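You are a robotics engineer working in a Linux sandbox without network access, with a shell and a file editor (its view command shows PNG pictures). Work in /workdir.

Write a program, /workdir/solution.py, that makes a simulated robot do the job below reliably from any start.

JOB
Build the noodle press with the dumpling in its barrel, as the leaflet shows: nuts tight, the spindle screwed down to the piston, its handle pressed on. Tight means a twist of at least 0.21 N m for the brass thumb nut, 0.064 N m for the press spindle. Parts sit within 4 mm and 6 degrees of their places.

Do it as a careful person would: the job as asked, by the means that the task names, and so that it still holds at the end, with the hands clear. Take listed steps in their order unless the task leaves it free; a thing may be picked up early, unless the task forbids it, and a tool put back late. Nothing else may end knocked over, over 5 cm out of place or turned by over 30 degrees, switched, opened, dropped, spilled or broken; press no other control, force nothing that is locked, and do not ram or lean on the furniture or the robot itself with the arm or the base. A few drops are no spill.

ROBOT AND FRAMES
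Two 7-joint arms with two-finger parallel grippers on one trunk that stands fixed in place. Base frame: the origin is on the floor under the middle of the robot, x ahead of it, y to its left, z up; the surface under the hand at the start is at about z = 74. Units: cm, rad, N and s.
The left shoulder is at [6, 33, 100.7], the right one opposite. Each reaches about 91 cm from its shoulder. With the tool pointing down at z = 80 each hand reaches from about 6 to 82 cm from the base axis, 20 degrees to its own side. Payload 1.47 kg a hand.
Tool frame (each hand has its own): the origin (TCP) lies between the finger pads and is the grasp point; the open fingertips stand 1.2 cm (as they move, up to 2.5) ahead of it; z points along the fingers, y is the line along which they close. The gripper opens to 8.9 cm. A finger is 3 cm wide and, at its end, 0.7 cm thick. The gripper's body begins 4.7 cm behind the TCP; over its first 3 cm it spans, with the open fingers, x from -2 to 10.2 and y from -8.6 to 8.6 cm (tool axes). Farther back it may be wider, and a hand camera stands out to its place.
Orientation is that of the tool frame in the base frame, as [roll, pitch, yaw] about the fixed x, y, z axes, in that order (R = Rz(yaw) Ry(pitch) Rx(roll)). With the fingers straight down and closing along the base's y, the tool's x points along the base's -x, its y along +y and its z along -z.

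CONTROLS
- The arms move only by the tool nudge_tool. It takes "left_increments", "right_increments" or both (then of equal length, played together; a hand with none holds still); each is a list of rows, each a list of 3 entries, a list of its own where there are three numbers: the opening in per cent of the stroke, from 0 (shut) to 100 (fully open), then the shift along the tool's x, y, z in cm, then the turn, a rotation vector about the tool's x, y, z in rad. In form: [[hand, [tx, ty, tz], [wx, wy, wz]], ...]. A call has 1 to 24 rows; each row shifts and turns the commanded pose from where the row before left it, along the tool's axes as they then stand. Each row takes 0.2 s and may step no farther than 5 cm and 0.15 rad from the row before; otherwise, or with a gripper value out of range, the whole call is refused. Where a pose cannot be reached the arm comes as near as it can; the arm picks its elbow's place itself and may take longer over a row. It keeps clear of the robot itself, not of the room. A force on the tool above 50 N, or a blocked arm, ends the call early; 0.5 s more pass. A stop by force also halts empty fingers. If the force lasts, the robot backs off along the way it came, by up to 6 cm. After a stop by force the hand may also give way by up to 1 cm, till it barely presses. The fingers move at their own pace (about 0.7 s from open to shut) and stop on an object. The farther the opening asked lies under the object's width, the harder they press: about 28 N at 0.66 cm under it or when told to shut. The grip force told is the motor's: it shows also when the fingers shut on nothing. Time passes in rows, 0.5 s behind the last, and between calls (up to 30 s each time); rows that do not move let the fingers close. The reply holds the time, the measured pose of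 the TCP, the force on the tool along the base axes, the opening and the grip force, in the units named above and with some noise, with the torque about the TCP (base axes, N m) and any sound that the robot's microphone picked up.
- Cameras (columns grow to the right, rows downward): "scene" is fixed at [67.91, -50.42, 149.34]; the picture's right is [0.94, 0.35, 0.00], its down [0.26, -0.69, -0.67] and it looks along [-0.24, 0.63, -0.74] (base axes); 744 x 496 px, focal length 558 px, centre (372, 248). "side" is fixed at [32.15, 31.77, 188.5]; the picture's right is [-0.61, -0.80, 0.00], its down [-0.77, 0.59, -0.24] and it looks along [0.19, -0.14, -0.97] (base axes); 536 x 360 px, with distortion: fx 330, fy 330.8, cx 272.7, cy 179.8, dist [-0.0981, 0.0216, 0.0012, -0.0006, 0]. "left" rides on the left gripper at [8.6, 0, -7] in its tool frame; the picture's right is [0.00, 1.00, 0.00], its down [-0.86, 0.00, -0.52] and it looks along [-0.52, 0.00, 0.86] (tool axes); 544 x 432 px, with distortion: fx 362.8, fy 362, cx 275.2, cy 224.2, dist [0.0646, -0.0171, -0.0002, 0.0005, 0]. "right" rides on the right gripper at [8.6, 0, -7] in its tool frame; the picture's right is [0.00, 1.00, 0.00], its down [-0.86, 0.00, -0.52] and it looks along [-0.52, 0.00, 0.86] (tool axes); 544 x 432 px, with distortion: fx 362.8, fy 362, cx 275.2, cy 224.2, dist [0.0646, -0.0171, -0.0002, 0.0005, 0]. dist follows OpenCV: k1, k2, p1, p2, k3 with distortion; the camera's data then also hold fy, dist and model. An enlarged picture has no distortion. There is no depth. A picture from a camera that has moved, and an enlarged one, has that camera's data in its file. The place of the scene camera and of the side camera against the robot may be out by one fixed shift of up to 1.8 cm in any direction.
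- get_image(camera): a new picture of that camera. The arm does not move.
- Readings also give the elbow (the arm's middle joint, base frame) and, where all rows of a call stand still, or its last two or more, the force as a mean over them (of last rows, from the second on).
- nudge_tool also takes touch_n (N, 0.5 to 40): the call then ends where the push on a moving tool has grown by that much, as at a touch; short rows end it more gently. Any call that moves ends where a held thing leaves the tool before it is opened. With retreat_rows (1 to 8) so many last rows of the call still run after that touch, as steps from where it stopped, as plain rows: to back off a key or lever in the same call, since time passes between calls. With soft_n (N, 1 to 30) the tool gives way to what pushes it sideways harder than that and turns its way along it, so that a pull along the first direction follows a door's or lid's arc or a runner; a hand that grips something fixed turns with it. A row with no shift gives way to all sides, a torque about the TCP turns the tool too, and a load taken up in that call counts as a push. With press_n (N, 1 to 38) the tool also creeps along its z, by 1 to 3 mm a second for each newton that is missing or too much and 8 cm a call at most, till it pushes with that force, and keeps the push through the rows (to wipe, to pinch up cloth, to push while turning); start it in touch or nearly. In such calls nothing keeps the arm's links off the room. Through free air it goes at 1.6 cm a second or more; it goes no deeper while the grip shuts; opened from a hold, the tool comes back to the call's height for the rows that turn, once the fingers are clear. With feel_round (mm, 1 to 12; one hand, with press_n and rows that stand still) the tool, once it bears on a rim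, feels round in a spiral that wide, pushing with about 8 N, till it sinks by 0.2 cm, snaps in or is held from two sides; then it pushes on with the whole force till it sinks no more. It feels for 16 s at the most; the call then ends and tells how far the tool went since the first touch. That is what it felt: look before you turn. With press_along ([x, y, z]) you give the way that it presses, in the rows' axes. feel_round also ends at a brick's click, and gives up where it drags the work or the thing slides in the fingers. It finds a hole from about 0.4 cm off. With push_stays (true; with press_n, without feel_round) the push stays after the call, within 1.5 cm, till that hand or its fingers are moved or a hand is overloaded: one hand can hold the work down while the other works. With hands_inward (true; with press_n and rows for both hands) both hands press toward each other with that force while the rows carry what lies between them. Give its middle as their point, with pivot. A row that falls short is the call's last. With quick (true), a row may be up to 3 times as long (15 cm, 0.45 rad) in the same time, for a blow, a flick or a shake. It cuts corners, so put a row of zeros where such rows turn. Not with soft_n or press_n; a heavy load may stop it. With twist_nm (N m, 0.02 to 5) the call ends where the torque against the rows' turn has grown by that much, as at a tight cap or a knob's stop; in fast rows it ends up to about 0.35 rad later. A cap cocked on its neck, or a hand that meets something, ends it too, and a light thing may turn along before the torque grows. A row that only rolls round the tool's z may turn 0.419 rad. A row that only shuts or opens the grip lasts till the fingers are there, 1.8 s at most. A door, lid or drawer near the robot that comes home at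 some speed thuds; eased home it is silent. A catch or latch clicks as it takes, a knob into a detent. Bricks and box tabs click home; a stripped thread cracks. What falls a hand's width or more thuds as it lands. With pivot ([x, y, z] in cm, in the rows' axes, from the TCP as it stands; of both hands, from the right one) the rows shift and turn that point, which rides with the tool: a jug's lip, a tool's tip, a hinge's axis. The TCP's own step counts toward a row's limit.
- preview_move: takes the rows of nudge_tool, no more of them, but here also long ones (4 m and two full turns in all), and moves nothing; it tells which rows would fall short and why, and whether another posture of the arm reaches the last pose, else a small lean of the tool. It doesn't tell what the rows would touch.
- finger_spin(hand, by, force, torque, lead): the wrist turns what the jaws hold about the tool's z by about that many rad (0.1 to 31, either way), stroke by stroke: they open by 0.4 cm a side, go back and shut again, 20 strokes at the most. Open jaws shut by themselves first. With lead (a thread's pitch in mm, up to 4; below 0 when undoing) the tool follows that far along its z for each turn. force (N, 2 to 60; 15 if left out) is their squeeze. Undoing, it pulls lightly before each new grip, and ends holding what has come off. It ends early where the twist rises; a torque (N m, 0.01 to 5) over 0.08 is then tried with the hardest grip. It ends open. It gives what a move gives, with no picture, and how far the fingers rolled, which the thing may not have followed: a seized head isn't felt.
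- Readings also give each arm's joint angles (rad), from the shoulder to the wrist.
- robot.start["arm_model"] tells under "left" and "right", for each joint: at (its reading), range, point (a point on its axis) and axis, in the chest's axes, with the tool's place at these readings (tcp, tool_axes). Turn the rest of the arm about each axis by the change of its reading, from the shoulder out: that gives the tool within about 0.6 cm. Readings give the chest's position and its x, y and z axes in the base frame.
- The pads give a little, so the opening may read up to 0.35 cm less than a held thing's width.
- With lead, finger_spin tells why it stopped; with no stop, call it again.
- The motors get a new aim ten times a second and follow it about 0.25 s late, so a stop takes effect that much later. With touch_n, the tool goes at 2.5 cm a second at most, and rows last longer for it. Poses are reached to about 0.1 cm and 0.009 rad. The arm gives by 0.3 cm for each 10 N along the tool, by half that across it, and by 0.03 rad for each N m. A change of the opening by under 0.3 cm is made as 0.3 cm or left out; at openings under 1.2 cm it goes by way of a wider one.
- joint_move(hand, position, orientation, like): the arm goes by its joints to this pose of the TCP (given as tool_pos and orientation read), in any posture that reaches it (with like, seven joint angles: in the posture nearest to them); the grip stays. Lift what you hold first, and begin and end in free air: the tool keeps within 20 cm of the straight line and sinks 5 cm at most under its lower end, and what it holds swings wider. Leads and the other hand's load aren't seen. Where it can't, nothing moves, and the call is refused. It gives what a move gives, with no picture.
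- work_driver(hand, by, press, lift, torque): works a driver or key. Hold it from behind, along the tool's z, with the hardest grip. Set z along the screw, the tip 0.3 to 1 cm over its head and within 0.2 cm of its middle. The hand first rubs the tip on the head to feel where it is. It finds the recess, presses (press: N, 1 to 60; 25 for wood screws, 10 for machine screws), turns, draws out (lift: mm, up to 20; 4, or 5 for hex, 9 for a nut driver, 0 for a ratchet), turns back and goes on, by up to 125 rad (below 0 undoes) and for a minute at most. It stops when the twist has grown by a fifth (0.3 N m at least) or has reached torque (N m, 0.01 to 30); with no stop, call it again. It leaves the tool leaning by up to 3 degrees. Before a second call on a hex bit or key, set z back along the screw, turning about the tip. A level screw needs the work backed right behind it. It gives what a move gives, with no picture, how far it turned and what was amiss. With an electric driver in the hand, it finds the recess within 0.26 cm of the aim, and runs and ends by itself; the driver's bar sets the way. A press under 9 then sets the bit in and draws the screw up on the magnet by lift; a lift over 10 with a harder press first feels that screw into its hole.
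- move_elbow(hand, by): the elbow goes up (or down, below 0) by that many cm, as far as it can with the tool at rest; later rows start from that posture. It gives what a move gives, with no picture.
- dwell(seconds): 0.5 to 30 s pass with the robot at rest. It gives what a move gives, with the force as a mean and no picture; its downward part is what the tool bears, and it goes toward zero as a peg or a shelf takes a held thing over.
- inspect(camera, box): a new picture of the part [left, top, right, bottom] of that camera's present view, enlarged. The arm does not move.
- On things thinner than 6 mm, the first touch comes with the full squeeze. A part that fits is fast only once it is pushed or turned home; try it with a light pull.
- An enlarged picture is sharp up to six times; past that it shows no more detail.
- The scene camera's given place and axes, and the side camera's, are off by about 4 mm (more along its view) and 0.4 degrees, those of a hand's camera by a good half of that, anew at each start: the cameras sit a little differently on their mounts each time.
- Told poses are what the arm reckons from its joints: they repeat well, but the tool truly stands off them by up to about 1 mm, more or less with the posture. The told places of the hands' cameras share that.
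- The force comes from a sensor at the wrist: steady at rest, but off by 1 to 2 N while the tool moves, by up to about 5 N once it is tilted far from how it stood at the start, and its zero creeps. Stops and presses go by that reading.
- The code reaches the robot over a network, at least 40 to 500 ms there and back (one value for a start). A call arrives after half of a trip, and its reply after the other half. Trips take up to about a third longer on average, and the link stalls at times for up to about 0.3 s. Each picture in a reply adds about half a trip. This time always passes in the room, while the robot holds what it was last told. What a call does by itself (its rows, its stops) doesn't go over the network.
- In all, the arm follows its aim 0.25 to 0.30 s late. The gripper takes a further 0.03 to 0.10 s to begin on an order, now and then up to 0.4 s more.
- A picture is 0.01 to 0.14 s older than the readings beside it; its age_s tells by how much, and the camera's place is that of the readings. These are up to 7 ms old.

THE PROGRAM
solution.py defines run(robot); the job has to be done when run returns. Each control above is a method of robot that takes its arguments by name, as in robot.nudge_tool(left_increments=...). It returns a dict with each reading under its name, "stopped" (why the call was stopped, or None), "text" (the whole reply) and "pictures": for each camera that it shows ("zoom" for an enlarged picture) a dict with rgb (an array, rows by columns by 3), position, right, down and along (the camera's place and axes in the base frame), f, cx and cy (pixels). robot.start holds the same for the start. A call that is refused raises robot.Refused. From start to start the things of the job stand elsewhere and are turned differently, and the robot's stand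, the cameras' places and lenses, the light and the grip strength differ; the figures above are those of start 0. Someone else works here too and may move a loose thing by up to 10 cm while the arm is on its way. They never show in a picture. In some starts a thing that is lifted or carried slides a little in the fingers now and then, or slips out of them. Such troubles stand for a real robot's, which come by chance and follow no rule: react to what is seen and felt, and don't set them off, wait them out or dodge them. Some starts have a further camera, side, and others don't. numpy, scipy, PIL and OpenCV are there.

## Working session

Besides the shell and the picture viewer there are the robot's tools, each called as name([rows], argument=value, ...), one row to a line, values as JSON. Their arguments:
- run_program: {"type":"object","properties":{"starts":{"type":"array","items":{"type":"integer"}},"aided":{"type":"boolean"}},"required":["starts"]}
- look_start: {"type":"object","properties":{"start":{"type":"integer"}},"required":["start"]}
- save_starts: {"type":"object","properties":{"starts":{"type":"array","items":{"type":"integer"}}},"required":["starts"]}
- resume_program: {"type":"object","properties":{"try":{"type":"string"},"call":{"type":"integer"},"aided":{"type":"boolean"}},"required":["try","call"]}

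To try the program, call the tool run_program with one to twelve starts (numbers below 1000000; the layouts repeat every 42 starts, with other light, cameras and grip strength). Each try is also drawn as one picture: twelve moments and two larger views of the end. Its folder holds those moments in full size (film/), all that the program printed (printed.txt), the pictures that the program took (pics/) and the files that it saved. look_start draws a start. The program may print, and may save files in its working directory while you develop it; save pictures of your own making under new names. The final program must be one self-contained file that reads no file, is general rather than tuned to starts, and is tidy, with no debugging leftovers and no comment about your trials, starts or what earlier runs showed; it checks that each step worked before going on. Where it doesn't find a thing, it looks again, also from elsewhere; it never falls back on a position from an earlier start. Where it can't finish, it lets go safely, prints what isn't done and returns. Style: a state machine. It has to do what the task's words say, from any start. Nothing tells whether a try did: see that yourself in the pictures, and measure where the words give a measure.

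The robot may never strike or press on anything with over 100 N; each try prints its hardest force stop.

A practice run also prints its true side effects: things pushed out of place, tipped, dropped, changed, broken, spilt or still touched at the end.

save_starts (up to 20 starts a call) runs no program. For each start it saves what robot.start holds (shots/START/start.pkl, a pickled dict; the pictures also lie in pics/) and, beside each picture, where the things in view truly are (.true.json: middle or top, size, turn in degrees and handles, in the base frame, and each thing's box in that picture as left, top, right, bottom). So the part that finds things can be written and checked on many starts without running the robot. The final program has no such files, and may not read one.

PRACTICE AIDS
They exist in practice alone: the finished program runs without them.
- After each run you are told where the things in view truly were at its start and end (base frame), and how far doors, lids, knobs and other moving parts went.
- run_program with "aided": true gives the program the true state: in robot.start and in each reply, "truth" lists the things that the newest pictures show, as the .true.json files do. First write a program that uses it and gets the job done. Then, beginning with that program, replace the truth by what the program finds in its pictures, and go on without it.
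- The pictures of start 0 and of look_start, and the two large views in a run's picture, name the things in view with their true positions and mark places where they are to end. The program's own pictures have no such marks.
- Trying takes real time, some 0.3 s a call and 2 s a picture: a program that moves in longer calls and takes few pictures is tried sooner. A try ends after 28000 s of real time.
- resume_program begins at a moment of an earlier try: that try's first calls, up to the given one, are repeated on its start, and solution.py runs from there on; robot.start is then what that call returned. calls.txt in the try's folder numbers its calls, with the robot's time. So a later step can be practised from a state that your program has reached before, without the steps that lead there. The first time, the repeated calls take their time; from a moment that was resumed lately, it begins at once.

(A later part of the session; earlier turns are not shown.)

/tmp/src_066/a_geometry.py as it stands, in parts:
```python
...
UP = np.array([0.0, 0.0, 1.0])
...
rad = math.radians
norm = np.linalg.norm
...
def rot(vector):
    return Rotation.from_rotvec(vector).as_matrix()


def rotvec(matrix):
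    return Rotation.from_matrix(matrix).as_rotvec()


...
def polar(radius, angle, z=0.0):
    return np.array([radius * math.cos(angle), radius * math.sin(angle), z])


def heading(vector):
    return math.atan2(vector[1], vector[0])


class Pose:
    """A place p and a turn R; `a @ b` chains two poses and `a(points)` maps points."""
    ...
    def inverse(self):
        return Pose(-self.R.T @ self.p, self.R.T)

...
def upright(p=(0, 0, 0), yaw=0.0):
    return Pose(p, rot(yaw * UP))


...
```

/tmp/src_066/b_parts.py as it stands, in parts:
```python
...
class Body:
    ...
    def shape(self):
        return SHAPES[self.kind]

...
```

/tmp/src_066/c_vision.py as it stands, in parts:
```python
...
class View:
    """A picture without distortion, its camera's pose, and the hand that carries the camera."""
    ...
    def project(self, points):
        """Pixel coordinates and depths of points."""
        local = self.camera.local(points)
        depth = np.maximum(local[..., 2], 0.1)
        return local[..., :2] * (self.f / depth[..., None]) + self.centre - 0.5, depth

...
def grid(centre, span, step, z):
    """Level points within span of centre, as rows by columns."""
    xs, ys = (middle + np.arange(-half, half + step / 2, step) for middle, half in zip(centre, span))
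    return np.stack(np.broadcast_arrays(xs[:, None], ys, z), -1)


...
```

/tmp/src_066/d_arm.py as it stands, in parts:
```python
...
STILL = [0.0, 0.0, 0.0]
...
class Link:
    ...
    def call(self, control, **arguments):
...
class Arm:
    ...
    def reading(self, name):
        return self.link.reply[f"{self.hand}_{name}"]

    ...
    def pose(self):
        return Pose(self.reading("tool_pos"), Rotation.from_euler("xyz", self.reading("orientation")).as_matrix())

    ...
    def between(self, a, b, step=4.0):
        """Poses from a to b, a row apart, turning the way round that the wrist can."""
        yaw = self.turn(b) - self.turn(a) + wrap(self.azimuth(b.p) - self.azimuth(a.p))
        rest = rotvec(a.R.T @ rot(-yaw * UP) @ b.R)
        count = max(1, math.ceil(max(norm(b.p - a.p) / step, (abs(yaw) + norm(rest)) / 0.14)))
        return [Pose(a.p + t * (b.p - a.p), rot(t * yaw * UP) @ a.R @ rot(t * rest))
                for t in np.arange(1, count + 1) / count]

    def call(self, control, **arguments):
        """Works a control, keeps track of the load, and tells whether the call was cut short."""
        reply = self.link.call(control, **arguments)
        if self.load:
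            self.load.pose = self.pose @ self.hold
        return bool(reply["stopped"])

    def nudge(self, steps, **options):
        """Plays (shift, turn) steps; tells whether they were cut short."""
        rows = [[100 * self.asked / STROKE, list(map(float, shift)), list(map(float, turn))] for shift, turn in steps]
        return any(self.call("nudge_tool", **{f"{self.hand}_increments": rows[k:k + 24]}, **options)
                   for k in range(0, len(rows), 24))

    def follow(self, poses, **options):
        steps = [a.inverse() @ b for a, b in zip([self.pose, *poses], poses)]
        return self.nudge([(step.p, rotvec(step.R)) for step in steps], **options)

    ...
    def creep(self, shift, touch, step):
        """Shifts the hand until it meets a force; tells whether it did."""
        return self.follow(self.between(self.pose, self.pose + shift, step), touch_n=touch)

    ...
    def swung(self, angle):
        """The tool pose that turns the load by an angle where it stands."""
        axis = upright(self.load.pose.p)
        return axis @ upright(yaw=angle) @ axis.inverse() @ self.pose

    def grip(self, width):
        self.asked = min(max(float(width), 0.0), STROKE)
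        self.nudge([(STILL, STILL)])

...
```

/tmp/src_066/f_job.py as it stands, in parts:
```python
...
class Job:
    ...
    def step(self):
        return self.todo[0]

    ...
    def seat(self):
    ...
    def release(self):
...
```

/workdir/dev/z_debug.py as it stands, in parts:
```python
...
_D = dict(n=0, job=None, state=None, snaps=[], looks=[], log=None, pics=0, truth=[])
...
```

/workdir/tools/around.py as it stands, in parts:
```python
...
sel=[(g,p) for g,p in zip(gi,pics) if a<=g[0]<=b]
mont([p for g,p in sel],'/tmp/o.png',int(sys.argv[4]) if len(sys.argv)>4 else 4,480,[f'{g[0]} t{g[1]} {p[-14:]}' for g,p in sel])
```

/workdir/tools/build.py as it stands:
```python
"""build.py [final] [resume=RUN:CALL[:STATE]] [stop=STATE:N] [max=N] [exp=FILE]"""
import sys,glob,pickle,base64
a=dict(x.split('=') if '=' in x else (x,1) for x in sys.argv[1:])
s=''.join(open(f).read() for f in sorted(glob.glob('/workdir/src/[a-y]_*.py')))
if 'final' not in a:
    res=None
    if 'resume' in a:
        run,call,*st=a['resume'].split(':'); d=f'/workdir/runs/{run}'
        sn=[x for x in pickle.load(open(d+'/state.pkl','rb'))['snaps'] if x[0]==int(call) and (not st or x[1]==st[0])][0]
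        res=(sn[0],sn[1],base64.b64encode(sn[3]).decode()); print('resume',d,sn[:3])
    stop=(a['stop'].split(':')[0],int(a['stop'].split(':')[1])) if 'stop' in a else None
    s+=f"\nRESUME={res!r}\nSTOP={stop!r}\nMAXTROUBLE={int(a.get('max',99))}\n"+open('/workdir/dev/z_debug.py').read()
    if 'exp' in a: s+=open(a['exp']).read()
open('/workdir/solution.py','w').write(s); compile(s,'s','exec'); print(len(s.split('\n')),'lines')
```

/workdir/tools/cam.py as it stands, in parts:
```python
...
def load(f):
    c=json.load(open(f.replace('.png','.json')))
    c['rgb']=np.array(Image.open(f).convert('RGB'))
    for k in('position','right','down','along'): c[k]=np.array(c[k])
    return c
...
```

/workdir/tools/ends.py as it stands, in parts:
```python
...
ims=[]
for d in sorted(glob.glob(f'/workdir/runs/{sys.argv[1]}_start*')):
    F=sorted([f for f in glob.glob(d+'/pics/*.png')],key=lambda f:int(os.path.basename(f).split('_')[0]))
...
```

```bash
cd /workdir && sed -n 1,75p src/c_vision.py && cat runs/067_start145/pics/086_left.json | head -c 900; python3 - <<'EOF'
import json,glob
for f in sorted(glob.glob('/workdir/runs/069_*/exp.txt')):
    R=[json.loads(l) for l in open(f)]
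    r=R[-1]; print(f.split('/')[-2],'v',r['v'],'lean',r['lean'],len(R),'f',r['f'],'t',r['t'],[[round((x[3]-r['S'][0][1][3]+15)%30-15),x[4]] for x in r['S'][0][3:]], 'n',len(r['S']))
EOF
```

```text
# ------------------------------------------------------------------------------ vision

CAMERA = np.array([8.6, 0.0, -7.0])      # a hand camera's place in the tool frame
SIGHT = np.array([-0.516, 0.0, 0.856])   # and the way it looks
FAINT, LIKELY, CLEAR = 0.27, 0.36, 0.45  # the likeness of a part that may be there, that is, and that is in plain view


def fingertip(width):
    """How far the fingertips stand ahead of the TCP at an opening."""
    return math.sqrt(5.5 ** 2 - (width / 2 - 0.9) ** 2) - 3.0


def hand_boxes(width):
    """The hand as boxes in the tool frame, [lowest corner, highest corner]; fingers first."""
    end, half = fingertip(width), width / 2
    knuckle = min(half + 5.3, 0.27 * width + 6.2)
    finger = [[(-1.5, half, end - 1), (1.5, half + 0.7, end)],
              [(-1.5, half, end - 4.2), (1.5, half + 1.5, end - 1)],
              [(-1.2, half + 0.3, end - 6), (1.2, half + 2.8, end - 3.0)],
              [(-0.7, half + 1, end - 10), (0.7, knuckle, end - 5.5)]]
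    mirrored = [[(lo[0], -hi[1], lo[2]), (hi[0], -lo[1], hi[2])] for lo, hi in finger]
    return np.array(finger + mirrored + [
        [(-2.6, -5.1, -8), (2.6, 5.1, -4.7)], [(-3.6, -5.1, -16), (3.6, 5.1, -8)],
        [(-5.5, -1.6, -12), (-3.2, 1.6, -8.4)], [(-5, -5, -30), (5, 5, -16)],
        [(3.6, -0.5, -13), (7.1, 0.5, -10)], [(7.1, -0.5, -12), (8.5, 0.5, -9)],
        [(7.6, -1.2, -10), (11, 1.2, -6.7)]], float)


class View:
    """A picture without distortion, its camera's pose, and the hand that carries the camera."""

    def __init__(self, picture, tool, width, mount):
        self.f, self.centre = picture["f"], np.array([picture["cx"], picture["cy"]])
        rgb = np.ascontiguousarray(picture["rgb"], np.uint8)
        if "dist" in picture:
            def matrix(fy):
                return np.array([[self.f, 0, picture["cx"] - 0.5], [0, fy, picture["cy"] - 0.5], [0, 0, 1]])
            maps = cv2.initUndistortRectifyMap(matrix(picture.get("fy", self.f)), np.array(picture["dist"], float),
                                               None, matrix(self.f), rgb.shape[1::-1], cv2.CV_32FC1)
            rgb = cv2.remap(rgb, *maps, cv2.INTER_LINEAR, borderMode=cv2.BORDER_REPLICATE)
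        self.rgb = cv2.GaussianBlur(rgb.astype(np.float32), (0, 0), 0.8)
        self.tone = np.sqrt(self.rgb + 4)
        self.size = np.array(rgb.shape[1::-1])
        axes = np.array([picture[key] for key in ("right", "down", "along")], float).T
        self.told = Pose(picture["position"], Rotation.from_matrix(axes).as_matrix())
        self.tool, self.width, self.fields = tool, width, {}
        self.remount(mount)

    def remount(self, mount):
        """Corrects the camera's pose by a shift and a turn in the tool frame."""
        R, self.mount = self.tool.R, mount.copy()
        self.camera = Pose(self.told.p + R @ mount[:3], rot(R @ mount[3:]) @ self.told.R)

    def at(self, tool):
        """The same camera with the hand elsewhere, to tell what it would show."""
        view = copy.copy(self)
        view.tool, view.camera = tool, tool @ self.tool.inverse() @ self.camera
        return view

    def project(self, points):
        """Pixel coordinates and depths of points."""
        local = self.camera.local(points)
        depth = np.maximum(local[..., 2], 0.1)
        return local[..., :2] * (self.f / depth[..., None]) + self.centre - 0.5, depth

    def normals(self, points, tangents):
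        """Unit normals, in the picture, of edges through points."""
        normals = np.cross(self.camera.local(points), tangents @ self.camera.R)[..., :2]
        return normals / (norm(normals, axis=-1, keepdims=True) + 1e-9)

    def shows(self, points):
        """Which points lie in the picture and not behind the fingers."""
        pixels, depth = self.project(points)
{"position": [59.84, 29.15, 98.85], "right": [0.5325, -0.8464, -0.0018], "down": [-0.7283, -0.4594, 0.5085], "along": [-0.4312, -0.2694, -0.8611], "f": 362.8, "cx": 275.2, "cy": 224.2, "fy": 362.0, "dist": [0.0646, -0.0171, -0.0002, 0.0005, 0], "model": "radial", "age_s": 0.038}069_start1 v 2 lean 0 2 f [2.3, 2.4, -0.3] t [0.05, -0.04, 0.01] [[-1, 0], [-1, 0], [0, 2]] n 8
069_start10 v 1 lean 0 1 f [-0.7, 1.3, 3.3] t [0.03, -0.02, -0.04] [[-1, 0], [-1, 0], [0, 2]] n 10
069_start17 v 2 lean 0 2 f [2.7, 3.0, -0.7] t [0.04, -0.03, 0.06] [[-1, 0], [-1, 0], [0, 2]] n 6
069_start18 v 3 lean 15 49 f [0.3, 0.4, -0.2] t [0.12, -0.04, 0.02] [[0, 0], [-1, 0], [-1, 1]] n 3
069_start20 v 1 lean 0 16 f [-5.9, 4.4, 0.2] t [0.19, -0.06, 0.01] [[0, 0], [-1, 0], [0, 2]] n 6
069_start23 v 2 lean 15 2 f [2.4, 2.4, -0.6] t [0.06, -0.11, -0.03] [[0, 0], [-1, 0], [0, 2]] n 14
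069_start26 v 3 lean 15 20 f [-0.9, 0.3, 0.6] t [-0.2, -0.05, 0.08] [[0, 0], [-1, 0], [-1, 1]] n 8
069_start27 v 1 lean 15 11 f [-7.9, 4.2, 0.4] t [-0.3, -0.43, 0.09] [[0, 0], [-1, 0], [0, 2]] n 14
069_start3 v 3 lean 15 19 f [-1.4, 1.2, -0.4] t [0.25, 0.05, 0.07] [[-1, 0], [0, 0], [0, 2]] n 8
069_start33 v 0 lean 0 6 f [-0.4, -0.7, 2.6] t [0.13, 0.08, 0.0] [[-1, 0], [-1, 0], [0, 0]] n 12
069_start5 v 1 lean 15 3 f [-4.7, 4.2, 0.6] t [0.1, -0.09, 0.05] [[0, 0], [-1, 0], [0, 2]] n 7
069_start7 v 0 lean 0 10 f [0.5, -0.1, 3.7] t [-0.02, -0.03, 0.01] [[0, 0], [0, 0], [-1, 1]] n 7
```

```bash
cd /workdir && cat > dev/lib_exp.py <<'EOF'

import json, os
class Rig:
    """Takes the standing leg, seats it anew with small errors, and lets a variant release it."""
    def __init__(s, job):
        s.job, s.arm, s.step, s.link = job, job.arm, job.step, job.link
        s.rng = np.random.default_rng(int.from_bytes(os.urandom(4), 'little'))
        s.out = open('exp.txt', 'w')
        s.link.call('get_image', camera='scene'); s.T0 = s.truth()
        s.F0, s.seat0 = s.fpose(s.T0), s.arm.swung(-0.043) + 0.1 * UP
        s.tip0 = s.tip = s.arm.load.pose.p.copy(); s.arm.load = None
        s.mine = min(range(3, len(s.T0)), key=lambda k: norm(np.array(s.T0[k][:2]) - s.tip[:2]))
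    def truth(s):
        T = s.link.reply.get('truth', [])
        f = [t for t in T if t['name'].endswith('foot')]
        if not f: return None
        near = sorted([t for t in T if t['name'].split()[-1] in ('dish', 'leg')], key=lambda t: t['name'])
        return [round(s.link.reply['clock'], 1)] + [[*t['centre'], t['yaw'], t['tilt']] for t in f[:1] + near]
    def fpose(s, T): return upright([*T[1][:2], 74], rad(T[1][3]))
    def moved(s, a, b): return bool(a and b and (np.abs(np.array(a[1][:2]) - b[1][:2]).max() > 0.15 or abs(a[1][3] - b[1][3]) > 1))
    def wrench(s): return np.r_[s.arm.reading('ft_force'), s.arm.reading('ft_torque')]
    def turned(s, pose, a, dz=0):
        axis = upright(s.tip); return axis @ upright(dz * UP, a) @ axis.inverse() @ pose
    def tilted(s, pose, angle, toward, h=0.85):
        pivot = s.tip + h * UP
        return Pose(pivot, rot(polar(angle, s.radial + toward + math.pi / 2))) @ Pose(-pivot) @ pose
    def let_go(s):
        s.arm.asked = 5.5
        s.arm.nudge([(STILL, STILL)] * 2 + [(-s.step.back / 4 * UP, STILL)] * 4)
    def run(s, variants, cycles, picture=False):
        arm, link, stats = s.arm, s.link, {}
        s.let_go()
        try:
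            for k in range(cycles):
                T = s.truth()
                if not T or len(T) < len(s.T0): link.call('get_image', camera='scene'); T = s.truth()
                if len(T) < len(s.T0) or max(t[4] for t in T[3:]) > 3 or T[1][4] > 0: print('bad', T); break
                if norm(np.array(T[1][:2]) - s.T0[1][:2]) > 3.5: print('wandered'); break
                M = s.fpose(T) @ s.F0.inverse(); seat = M @ s.seat0; s.tip = M(s.tip0); s.radial = heading(s.tip - s.fpose(T).p)
                near = seat @ Pose(-s.step.back * UP)
                arm.follow([*arm.between(arm.pose, near), *arm.between(near, seat, 3.0), seat, seat])
                name = list(variants)[k % len(variants)]; s.rec = rec = dict(k=k, v=name)
                if picture: link.call('get_image', camera=arm.hand); rec['pic'] = _D['pics']
                s.idle = s.wrench(); rec['T'] = s.truth()
                arm.grip(0)
                if arm.width < 0.5: print('empty'); break
                s.seat = seat = arm.pose
                d = np.r_[s.rng.normal(0, 0.04, 2), 0]; r = s.rng.normal(0, [0.002, 0.002, 0.015])
                goal = Pose(s.tip + d, rot(r)) @ Pose(-s.tip) @ seat
                arm.follow([seat + 0.6 * UP, goal + 0.6 * UP, goal + 0.25 * UP]); arm.creep(-0.9 * UP, 4, 0.15)
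                s.S = []
                variants[name](s)
                S = s.S + [s.truth()]
                link.call('dwell', seconds=0.5); S.append(s.truth())
                for _ in range(14):
                    if not s.moved(S[-2], S[-1]): break
                    link.call('dwell', seconds=0.5); S.append(s.truth())
                rec['S'] = S; rec['event'] = s.moved(S[0], S[-1]) or s.moved(S[0], S[-2])
                st = stats.setdefault(name, [0, 0]); st[0] += rec['event']; st[1] += 1
                print(json.dumps(rec), file=s.out, flush=True)
        except Trouble as e: print(e)
        print('events/cycles', stats, 'clock', link.reply['clock'])
    def note(s):
        s.rec['w'] = (s.wrench() - s.idle).round(2).tolist(); s.rec['r'] = rotvec(s.arm.pose.R @ s.seat.R.T).round(4).tolist()
        s.rec['d'] = (s.arm.pose.p - s.seat.p).round(2).tolist(); s.S.append(s.truth())

def play(way):
    """A variant: the poses that way(rig, here) gives, two still rows, and the plain release."""
    def variant(s):
        poses = way(s, s.arm.pose); s.arm.follow(poses + poses[-1:] * 2); s.note(); s.let_go()
    return variant
def freed(s, h, back=0.057): return [s.turned(h, a, -0.2) for a in (0, 0.1, 0.1, 0.1 - back)]
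def centred(s, h, push, back=0.045): return [s.turned(h, 0.1, 0.05), s.turned(h, 0.11, 0.05), s.turned(h, 0.11, -push), s.turned(h, 0.11, -push), s.turned(h, 0.11 - back, -push)]
EOF
cat dev/lib_exp.py > dev/x16.py; cat >> dev/x16.py <<'EOF'

def experiment(job):
    Rig(job).run({
        'base': play(freed),
        'c6': play(lambda s, h: centred(s, h, 0.6)),
        'c12': play(lambda s, h: centred(s, h, 1.2)),
        'd15': play(lambda s, h: freed(s, h) + [s.tilted(s.turned(h, 0.043), 0.026, math.pi / 4)]),
        'd8': play(lambda s, h: freed(s, h) + [s.tilted(s.turned(h, 0.043), 0.014, math.pi / 4)]),
    }, 101, picture=True)
EOF
python3 tools/build.py resume=063_start145:64:RELEASE exp=dev/x16.py
```

```text
resume /workdir/runs/063_start145 (64, 'RELEASE', 'leg')
2058 lines
```

resume_program(try="063_start145", call=64, aided=true)

```text
start 145: the program ran to its end; ended at 1459 s after 810 calls; force stops 0; side effects: none; picture: runs/070_start145/film.png
truly, at the start (base frame, cm): cast iron press foot middle [45.4, 24.6, 75.6], turned -90.0 degrees; catch dish middle [35.7, 45.0, 75.2], turned -90.0 degrees; three-cornered plate middle [37.0, 65.5, 74.8], turned -90.0 degrees; three-armed yoke middle [52.5, 65.5, 75.4], turned -90.0 degrees; press leg middle [57.2, 6.5, 84.4], turned -90.0 degrees; brass sleeve middle [47.7, 6.5, 79.1], turned -90.0 degrees; press leg middle [57.2, -1.0, 84.4], turned -90.0 degrees; brass sleeve middle [47.7, -1.0, 79.1], turned -90.0 degrees; press leg middle [57.2, -8.5, 84.4], turned -90.0 degrees; brass sleeve middle [47.7, -8.5, 79.1], turned -90.0 degrees; holed die cup middle [46.7, 44.0, 75.6], turned -90.0 degrees; press barrel middle [47.7, -18.0, 77.5], turned -90.0 degrees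; rice dumpling middle [33.7, -18.0, 76.1], turned -90.0 degrees; press piston middle [39.2, -8.5, 77.0], turned -90.0 degrees; brass thumb nut middle [32.2, 6.5, 75.1], turned -90.0 degrees; brass thumb nut middle [32.2, -1.0, 75.1], turned -90.0 degrees
truly, at the end (base frame, cm): cast iron press foot middle [47.7, 23.5, 75.6], turned -89.0 degrees; catch dish middle [47.6, 23.4, 76.2], turned -78.0 degrees; three-cornered plate middle [37.0, 65.5, 74.8], turned -90.0 degrees; three-armed yoke middle [52.5, 65.5, 75.4], turned -90.0 degrees; press leg middle [54.9, 23.6, 85.4], turned 0.0 degrees; brass sleeve middle [47.7, 6.5, 79.1], turned -90.0 degrees; press leg middle [57.2, -1.0, 84.4], turned -90.0 degrees; brass sleeve middle [47.7, -1.0, 79.1], turned -90.0 degrees; press leg middle [57.2, -8.5, 84.4], turned -90.0 degrees; brass sleeve middle [47.7, -8.5, 79.1], turned -90.0 degrees; holed die cup middle [46.7, 44.0, 75.6], turned -90.0 degrees; press barrel middle [47.7, -18.0, 77.5], turned -90.0 degrees; rice dumpling middle [33.7, -18.0, 76.1], turned -90.0 degrees; press piston middle [39.2, -8.5, 77.0], turned -90.0 degrees; brass thumb nut middle [32.2, 6.5, 75.1], turned -90.0 degrees; brass thumb nut middle [32.2, -1.0, 75.1], turned -90.0 degrees
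events/cycles {'base': [0, 21], 'c6': [0, 20], 'c12': [3, 20], 'd15': [0, 20], 'd8': [2, 20]} clock 1458.8
```

```bash
cd /workdir && cat > tools/peg.py <<'EOF'
import json,glob,sys,numpy as np,cv2
exec(''.join(open(f).read() for f in sorted(glob.glob('/workdir/src/[a-c]_*.py'))))
d=f'/workdir/runs/{sys.argv[1]}'
R=[json.loads(l) for l in open(d+'/exp.txt')]
fs=sorted(glob.glob(d+'/pics/*_left.png')+glob.glob(d+'/pics/*_right.png'))[-len(R):]
def load(f):
    j=json.load(open(f[:-4]+'.json')); j['rgb']=cv2.imread(f)[...,::-1]; return View(j,Pose(),5.5,np.zeros(6))
def shift(a,b,mask,d):
    gx=cv2.Sobel(a,cv2.CV_32F,1,0)/8; gy=cv2.Sobel(a,cv2.CV_32F,0,1)/8
    A=np.c_[gx[mask],gy[mask],np.ones(mask.sum()),a[mask]]; d=np.array(d,float); ys,xs=np.nonzero(mask)
    from scipy.ndimage import map_coordinates
    for _ in range(15):
        w=map_coordinates(b,[ys+d[1],xs+d[0]],order=1); d-=np.linalg.lstsq(A,w-a[mask],rcond=None)[0][:2]
    return d
def pts(r):
    T=r['T']; F=upright([*T[1][:2],74],rad(T[1][3])); c=min((upright(F.p,F.yaw+rad(a))([7.2,0,0]) for a in range(0,360,30)),key=lambda c:norm(c[:2]-T[3][:2]))
    return np.array([c+9.18*UP,c+3.2*UP]),heading(c-F.p)
v0=load(fs[0]); P0,_=pts(R[0]); px0,dep=v0.project(P0); a=v0.tone.mean(2)
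yy,xx=np.mgrid[:a.shape[0],:a.shape[1]]
m1=(np.hypot(xx-px0[0,0],yy-px0[0,1])<v0.f*1.0/dep[0])&(np.hypot(xx-px0[0,0],yy-px0[0,1])>v0.f*0.62/dep[0])&(np.abs(xx-px0[0,0])>5)|((np.abs(xx-px0[0,0])<=5)&(yy<px0[0,1]-9)&(yy>px0[0,1]-20))
rr=np.hypot(xx-px0[1,0],yy-px0[1,1]); m2=(rr<v0.f*1.75/dep[1])&((np.abs(xx-px0[1,0])>v0.f*1.1/dep[1])|(yy<px0[1,1]-v0.f*0.95/dep[1]))
im=cv2.imread(fs[0]); im=(v0.rgb[...,::-1]**0.6*9).clip(0,255).astype(np.uint8); im[m1,2]=255; im[m2,1]=200
cv2.imwrite('/tmp/m.png',cv2.resize(im[100:260,200:350],None,fx=4,fy=4))
out=[]
for f,r in zip(fs,R):
    v=load(f); P,rad_=pts(r); px,_=v.project(P); b=v.tone.mean(2)
    s1=shift(a,b,m1,px[0]-px0[0])-(px[0]-px0[0]); s2=shift(a,b,m2,px[1]-px0[1])-(px[1]-px0[1])
    J=[np.array([(v.project(p+e*0.1)[0]-v.project(p)[0])*10 for e in np.eye(3)[:2]]).T for p in P]
    dl=np.linalg.solve(J[0],s1)-np.linalg.solve(J[1],s2)
    out.append(rot(-rad_*UP)[:2,:2]@dl)
out=np.array(out); out-=(np.percentile(out,8,axis=0)+np.percentile(out,92,axis=0))/2
import matplotlib; matplotlib.use('agg'); import matplotlib.pyplot as plt
names=list(dict.fromkeys(r['v'] for r in R)); fig,ax=plt.subplots(1,len(names),figsize=(3.6*len(names),3.8))
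for n,x in zip(names,np.atleast_1d(ax)):
    k=[i for i in range(len(R)-1) if R[i]['v']==n and not R[i]['event']]
    x.scatter(*out[np.array(k)+1].T,c=[(R[i+1]['T'][3][3]-R[i+1]['T'][1][3]+15)%30-15 for i in k],vmin=-2,vmax=2,cmap='coolwarm',edgecolors='k'); x.set(xlim=(-.06,.06),ylim=(-.06,.06),title=n); x.grid()
plt.tight_layout(); plt.savefig('/tmp/o.png',dpi=80)
for r in R:
    if r['event']: print(r['k'],r['v'],r['w'],r['r'],r['d'],r['S'][0][3], r['S'][0][1], r['S'][-1][1])
EOF
python3 tools/peg.py 070_start145
```

```text
Traceback (most recent call last):
  File "/workdir/tools/peg.py", line 32, in <module>
    import matplotlib; matplotlib.use('agg'); import matplotlib.pyplot as plt
    ^^^^^^^^^^^^^^^^^
ModuleNotFoundError: No module named 'matplotlib'
```

```bash
cd /workdir && python3 - <<'EOF'
s=open('tools/peg.py').read()
a=s.index("import matplotlib"); b=s.index("for r in R:\n    if r['event']")
s=s[:a]+'''names=list(dict.fromkeys(r['v'] for r in R)); tiles=[]
for n in names:
    t=np.full((300,300,3),255,np.uint8); cv2.rectangle(t,(75,75),(225,225),(180,180,180)); cv2.putText(t,n,(5,20),0,0.7,(0,0,0))
    for i in range(len(R)-1):
        if R[i]['v']==n and not R[i]['event']:
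            y=(R[i+1]['T'][3][3]-R[i+1]['T'][1][3]+15)%30-15
            cv2.circle(t,(int(150+out[i+1,0]*3000),int(150-out[i+1,1]*3000)),4,(0,0,255) if y>0.5 else (255,0,0) if y<-0.5 else (0,160,0),-1)
    tiles.append(t)
m=cv2.resize(cv2.imread('/tmp/m.png'),(300,300)); cv2.imwrite('/tmp/o.png',np.hstack(tiles+[m]))
'''+s[b:]
open('tools/peg.py','w').write(s)
EOF
python3 tools/peg.py 070_start145; python3 - <<'EOF'
import json,numpy as np
R=[json.loads(l) for l in open('/workdir/runs/070_start145/exp.txt')]
np.set_printoptions(precision=2,suppress=True)
for n in ('base','c6','c12','d15','d8'):
    W=np.array([r['w'] for r in R if r['v']==n]); print(n,'mean',W.mean(0),'sd',W.std(0), 'yaw',np.mean([(r['S'][0][3][3]-r['S'][0][1][3]+15)%30-15 for r in R if r['v']==n]), 'tilt', np.mean([r['S'][0][3][4] for r in R if r['v']==n]))
EOF
```

```text
32 c12 [-3.7, 2.4, 18.2, 0.35, 0.28, 0.04] [0.007, -0.0098, 0.061] [0.31, -0.01, -0.04] [52.8, 24.5, 85.5, -1.0, 1] [45.4, 24.6, 75.6, -90.0, 0] [45.9, 24.5, 75.6, -90.0, 0]
42 c12 [-4.4, 2.7, 18.7, 0.36, 0.49, 0.04] [0.0054, -0.0025, 0.081] [0.34, 0.02, -0.07] [53.3, 24.5, 85.5, 0.0, 2] [45.9, 24.5, 75.6, -90.0, 0] [46.3, 24.2, 75.6, -90.0, 0]
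49 d8 [-1.2, 1.1, 0.7, 0.23, 0.12, 0.07] [-0.0107, 0.0075, 0.021] [0.19, 0.19, 0.01] [53.8, 24.4, 85.5, 0.0, 1] [46.4, 24.2, 75.6, -89.0, 0] [47.3, 24.0, 75.6, -90.0, 0]
77 c12 [-3.8, 2.1, 17.7, 0.4, 0.3, 0.05] [0.0076, -0.0048, 0.0491] [0.34, 0.04, -0.05] [54.8, 24.0, 85.5, 0.0, 2] [47.3, 24.0, 75.6, -90.0, 0] [47.3, 23.8, 75.6, -87.0, 0]
79 d8 [0.4, -0.3, 0.0, -0.03, -0.07, 0.01] [-0.0078, 0.0116, 0.038] [0.12, 0.06, 0.02] [54.6, 24.2, 85.5, 1.0, 1] [47.3, 23.8, 75.6, -87.0, 0] [47.7, 23.5, 75.6, -89.0, 0]
base mean [-0.66  0.63  3.21  0.08  0.05  0.02] sd [0.49 0.41 0.35 0.07 0.05 0.02] yaw -1.2380952380952381 tilt 0.5714285714285714
c6 mean [-2.07  1.14  9.18  0.12  0.21  0.05] sd [0.51 0.38 0.36 0.06 0.05 0.02] yaw -0.55 tilt 1.05
c12 mean [-3.5   1.99 17.6   0.29  0.34  0.04] sd [0.91 0.56 0.81 0.07 0.07 0.02] yaw -0.3 tilt 1.65
d15 mean [-1.27 -0.01  0.44  0.04  0.06  0.04] sd [0.77 0.65 0.25 0.09 0.07 0.03] yaw -0.8 tilt 1.25
d8 mean [-0.64  0.17  0.33  0.05  0.03  0.03] sd [0.73 0.51 0.25 0.07 0.06 0.03] yaw -1.35 tilt 1.0
```

View /tmp/o.png

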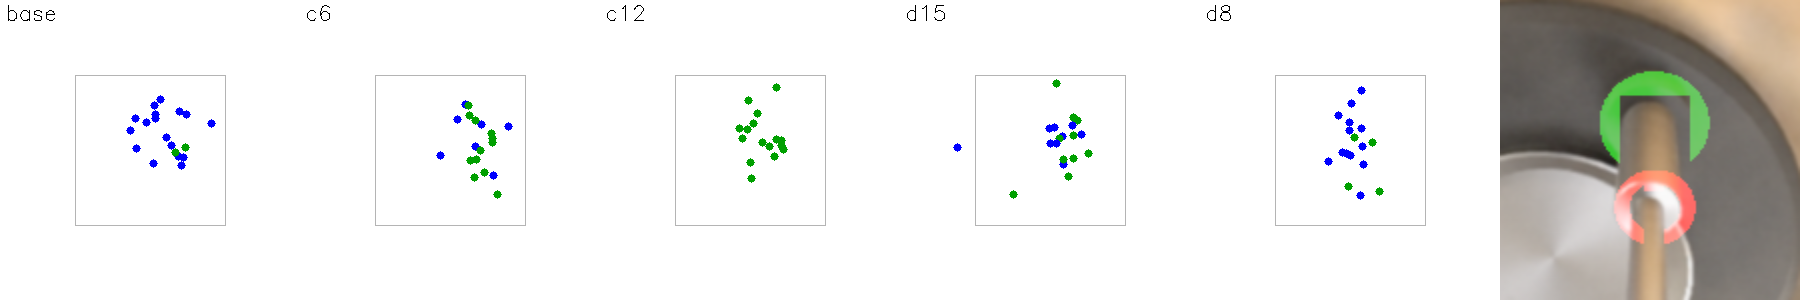

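```bash
cd /workdir && python3 - <<'EOF'
import json,glob,numpy as np
for run in ('069','043','058','070'):
  print('==',run)
  for f in sorted(glob.glob(f'/workdir/runs/{run}_*/exp.txt')):
    for r in [json.loads(l) for l in open(f)]:
        S=[s for s in r['S'] if s]
        if len(S)<2 or np.hypot(*(np.array(S[-1][1][:2])-S[0][1][:2]))<0.2: continue
        tags=r.get('tags','')
        print(f.split('/')[-2][4:],r['k'],r.get('v'),' '.join(f"{tags[i+1] if tags else ''}{s[0]-S[0][0]:.1f}:{np.hypot(*(np.array(s[1][:2])-p[1][:2])):.1f}/"+','.join(str(x[4]) for x in s[3:6] if len(x)==5) for i,(p,s) in enumerate(zip(S[:6],S[1:7]))))
EOF
```

```text
== 069
start1 1 2 2.7:0.4/0,2,2 4.0:1.0/1,0,1 5.4:0.5/1,1,2 6.7:1.3/2,0,2 8.0:1.3/2,0,2 9.3:0.2/1,93,1
start10 0 1 3.2:0.9/1,2,0 4.3:1.1/1,3,2 5.4:0.9/2,2,2 6.4:0.6/2,0,0 7.5:0.3/8,2,2 8.6:0.5/1,0,4
start17 1 2 2.4:1.8/3,3,3 3.5:1.2/87,1,2 4.7:1.0/84,2,2 5.8:0.8/83,96,1 6.8:0.0/83,96,0
start18 48 3 2.1:17.7/11,10,8 3.3:0.1/11,7,7
start20 15 1 3.5:0.8/3,100,1 4.8:0.6/2,90,2 6.2:1.3/1,90,0 7.5:0.5/0,90,0 8.8:0.0/0,90,0
start23 1 2 2.8:0.9/2,2,2 4.0:1.8/1,4,1 5.1:0.2/1,3,2 6.3:1.3/2,2,1 7.4:1.2/1,1,1 8.6:0.9/3,2,2
start26 19 3 2.4:1.6/2,2,1 3.5:1.5/96,2,2 4.6:0.9/86,3,3 5.7:0.8/84,1,2 6.7:0.8/84,2,2 7.8:0.4/84,0,1
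start27 10 1 3.4:13.7/5,6,8 4.4:1.1/6,5,7 5.5:1.3/4,5,7 6.5:0.4/6,5,4 7.5:0.8/5,8,5 8.6:1.1/4,3,5
start3 18 3 2.7:1.2/1,2,2 4.0:0.5/1,2,3 5.3:1.5/2,1,1 6.7:1.6/2,2,1 8.0:0.7/2,2,1 9.3:0.5/83,0,0
start33 5 0 2.9:1.4/1,2,2 4.3:1.1/2,1,2 5.7:0.5/2,5,3 7.2:1.4/2,1,1 8.5:0.1/1,3,0 10.5:1.4/2,2,0
start5 2 1 3.3:0.2/0,1,0 4.4:1.1/2,0,95 5.6:1.5/1,2,85 6.6:0.7/0,1,83 7.7:0.2/0,1,83 8.8:0.0/0,0,83
start7 9 0 3.2:1.7/1,0,1 4.3:0.4/0,2,1 5.3:0.9/3,2,1 6.4:0.8/2,1,1 7.4:1.3/1,43,2 8.5:0.1/0,43,2
== 043
start27 9 None 1.5:0.7/2,1,2 2.1:0.7/1,2,1 3.2:0.2/1,2,1 4.2:0.4/2,2,2 5.3:0.4/1,1,2 6.3:0.7/2,0,2
start28 5 None 1.3:1.0/2,2,0 3.1:0.8/1,3,91 4.4:0.7/2,2,90 5.7:1.5/0,0,90 7.0:0.3/0,0,90 8.3:0.0/0,0,90
start30 3 None 1.1:0.4/1,2,2 2.8:3.4/1,92,2 4.0:0.0/0,90,2 5.2:0.0/0,90,2 6.4:0.0/0,90,2 7.7:0.0/0,90,2
start34 10 None 1.5:0.4/1,2,0 2.7:1.1/0,1,2 4.2:0.1/1,1,1 6.3:4.8/0,0,90 7.7:0.0/0,0,90 9.2:0.0/0,0,90
start39 13 None 1.1:0.9/1,1,1 2.2:0.5/2,0,0 3.3:1.1/3,3,1 4.8:1.2/3,1,2 5.9:0.7/1,2,2 7.0:0.7/2,13,4
== 058
start120 11 1 c1.9:0.9/83,0,2 G3.0:0.0/83,0,2 g4.2:0.0/83,0,2 c6.9:0.0/83,0,1 d8.1:0.0/83,0,0 o10.4:0.0/83,0,0
start122 0 0 c2.0:0.1/2,2,0 d3.3:0.7/1,0,1 d4.6:0.0/0,0,1 o7.0:0.0/0,0,0
start122 1 1 c1.2:0.7/2,3,1 G3.2:0.8/0,0,1 g4.5:0.0/0,0,1 c6.4:0.0/0,0,0 d7.7:0.0/0,0,0 o10.3:0.0/0,0,0
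start122 4 0 c1.6:0.5/1,2,1 d2.9:1.3/1,1,0 d4.2:0.4/0,1,0 d5.5:0.0/0,0,0 o8.1:0.0/0,0,0
start122 14 0 c1.3:0.3/2,1,1 d2.5:0.4/2,5,0 d3.8:0.4/2,1,0 d5.1:0.5/1,1,1 d6.5:0.7/2,98,2 d7.8:0.0/0,100,2
start123 18 0 c1.3:1.2/2,2,1 d2.5:0.2/2,2,1 d3.7:1.4/97,1,1 d4.8:0.0/88,0,0 o7.3:0.0/88,0,0
start132 13 1 c1.6:0.9/90,0,2 G2.9:0.0/85,0,2 g4.2:0.0/85,0,2 c5.5:0.0/85,0,2 d6.8:0.0/85,0,2 o9.3:0.0/85,0,0
start134 6 0 c1.3:0.7/2,1,1 d2.6:0.8/1,2,1 d4.0:1.3/0,2,2 d5.3:0.0/0,0,0 o8.0:0.0/0,0,0
start134 12 0 c1.3:0.2/2,1,1 d2.7:0.1/0,9,0 o5.1:0.0/0,9,0
start136 8 0 c1.0:0.0/0,0,0 d2.1:0.3/2,2,2 d3.1:0.4/1,1,1 d4.2:0.2/2,1,2 d5.2:0.3/2,1,2 d6.3:1.3/2,2,3
start137 7 1 c1.1:0.2/1,1,1 G2.2:0.9/9,2,1 g3.4:0.3/85,2,0 g4.5:0.4/83,0,1 g5.7:0.0/83,0,1 c7.2:0.0/83,0,0
start138 5 1 c1.1:0.9/1,1,2 G2.3:0.1/0,100,1 g3.5:0.0/0,100,1 c5.0:0.0/0,100,2 d6.1:0.0/0,100,2 o8.5:0.0/0,100,0
start140 24 0 c1.3:0.1/0,1,0 d2.5:0.7/1,1,1 d3.6:0.3/1,1,2 d4.4:0.7/1,1,0 d5.4:0.2/2,2,3 d7.0:1.0/90,2,1
start142 7 1 c1.2:0.1/2,2,0 d2.4:1.5/2,1,1 d3.7:1.6/2,1,1 d5.0:1.0/3,1,0 d6.2:0.9/2,97,1 d7.5:0.4/82,90,1
== 070
start145 32 c12 2.8:0.5/0,0,0 4.0:0.0/0,0,0
start145 42 c12 2.8:0.5/0,0,0 4.0:0.0/0,0,0
start145 49 d8 2.4:0.9/1,0,0 3.6:0.0/0,0,0
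start145 79 d8 2.4:0.5/0,0,0 3.6:0.0/0,0,0
```

```bash
cd /workdir && cat dev/lib_exp.py > dev/x17.py; cat >> dev/x17.py <<'EOF'

def experiment(job):
    s = Rig(job); arm, link = s.arm, s.link
    t0 = link.reply['clock']; s.let_go(); first = True; ey = 0.0; n = ev = 0
    try:
        while link.reply['clock'] < t0 + 1000:
            T = s.truth()
            if not T or len(T) < len(s.T0): link.call('get_image', camera='scene'); T = s.truth()
            if len(T) < len(s.T0) or max(t[4] for t in T[3:]) > 3 or T[1][4] > 0: print('bad', T); break
            if norm(np.array(T[1][:2]) - s.T0[1][:2]) > 5: print('wandered'); break
            if first or s.moved(T, TM):
                TM = T; ey = 0.0; M = s.fpose(T) @ s.F0.inverse(); seat0 = M @ s.seat0; tip0 = M(s.tip0); s.radial = heading(tip0 - s.fpose(T).p)
                if first: arm.follow([*arm.between(arm.pose, seat0, 3.0), seat0])
                else: arm.follow([*arm.between(arm.pose, seat0, 0.5), seat0])
                first = False
            side = seat0.R[:, 1] * [1, 1, 0]; seat = seat0 + ey * side; s.tip = tip0 + ey * side
            arm.follow([seat] * 3)
            rec = dict(k=n, T=s.truth(), radial=round(s.radial, 3), side=side.round(3).tolist()); P0 = arm.pose; w0 = s.wrench()
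            arm.grip(0)
            if arm.width < 0.5: print('empty'); break
            w1 = s.wrench() - w0; P1 = arm.pose
            ey += np.clip(0.25 * np.cross(w1[3:], UP) @ side * -1, -0.06, 0.06)
            yaw0 = (T[3][3] - T[1][3] + 15) % 30 - 15
            a = 0.0 if n % 4 == 0 else s.rng.uniform(0, 0.026); toward = s.rng.uniform(0, 2 * math.pi)
            turn = 0 if n % 4 == 0 else np.clip(rad(s.rng.uniform(-1.4, 1.4) - yaw0), -0.04, 0.04)
            if n % 4: arm.follow([s.tilted(s.turned(P1, turn), a, toward)] * 3)
            P2 = arm.pose; rec.update(a=round(a, 4), toward=round(toward, 2), turn=round(turn, 3), w1=w1.round(2).tolist(), w2=(s.wrench() - w0).round(2).tolist(),
                d1=(P1.p - P0.p).round(2).tolist(), d2=(P2.p - P0.p).round(2).tolist(), r2=rotvec(P2.R @ P0.R.T).round(4).tolist(), ey=round(ey, 2))
            S = [s.truth()]; arm.asked = 7.0
            arm.nudge([(STILL, STILL)] * 5); S.append(s.truth())
            for _ in range(12):
                if not s.moved(S[-2], S[-1]) and S[-1][3][4] < 1: break
                link.call('dwell', seconds=0.7); S.append(s.truth())
            rec['S'] = S; rec['event'] = s.moved(S[0], S[-1]); n += 1; ev += rec['event']
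            print(json.dumps(rec), file=s.out, flush=True)
    except Trouble as e: print(e)
    print('cycles', n, 'events', ev)
EOF
python3 tools/build.py stop=RELEASE:17 exp=dev/x17.py
python3 - <<'EOF'
import numpy as np
# sign check: hand too far toward +side => socket pushes the peg (below the TCP) toward -side
side=np.array([0,1.,0]); F=-side; tau=np.cross([0,0,-0.14],F); print('ey change', 0.25*np.cross(tau,[0,0,1.])@side*-1)
EOF
```

```text
2086 lines
ey change -0.035
```

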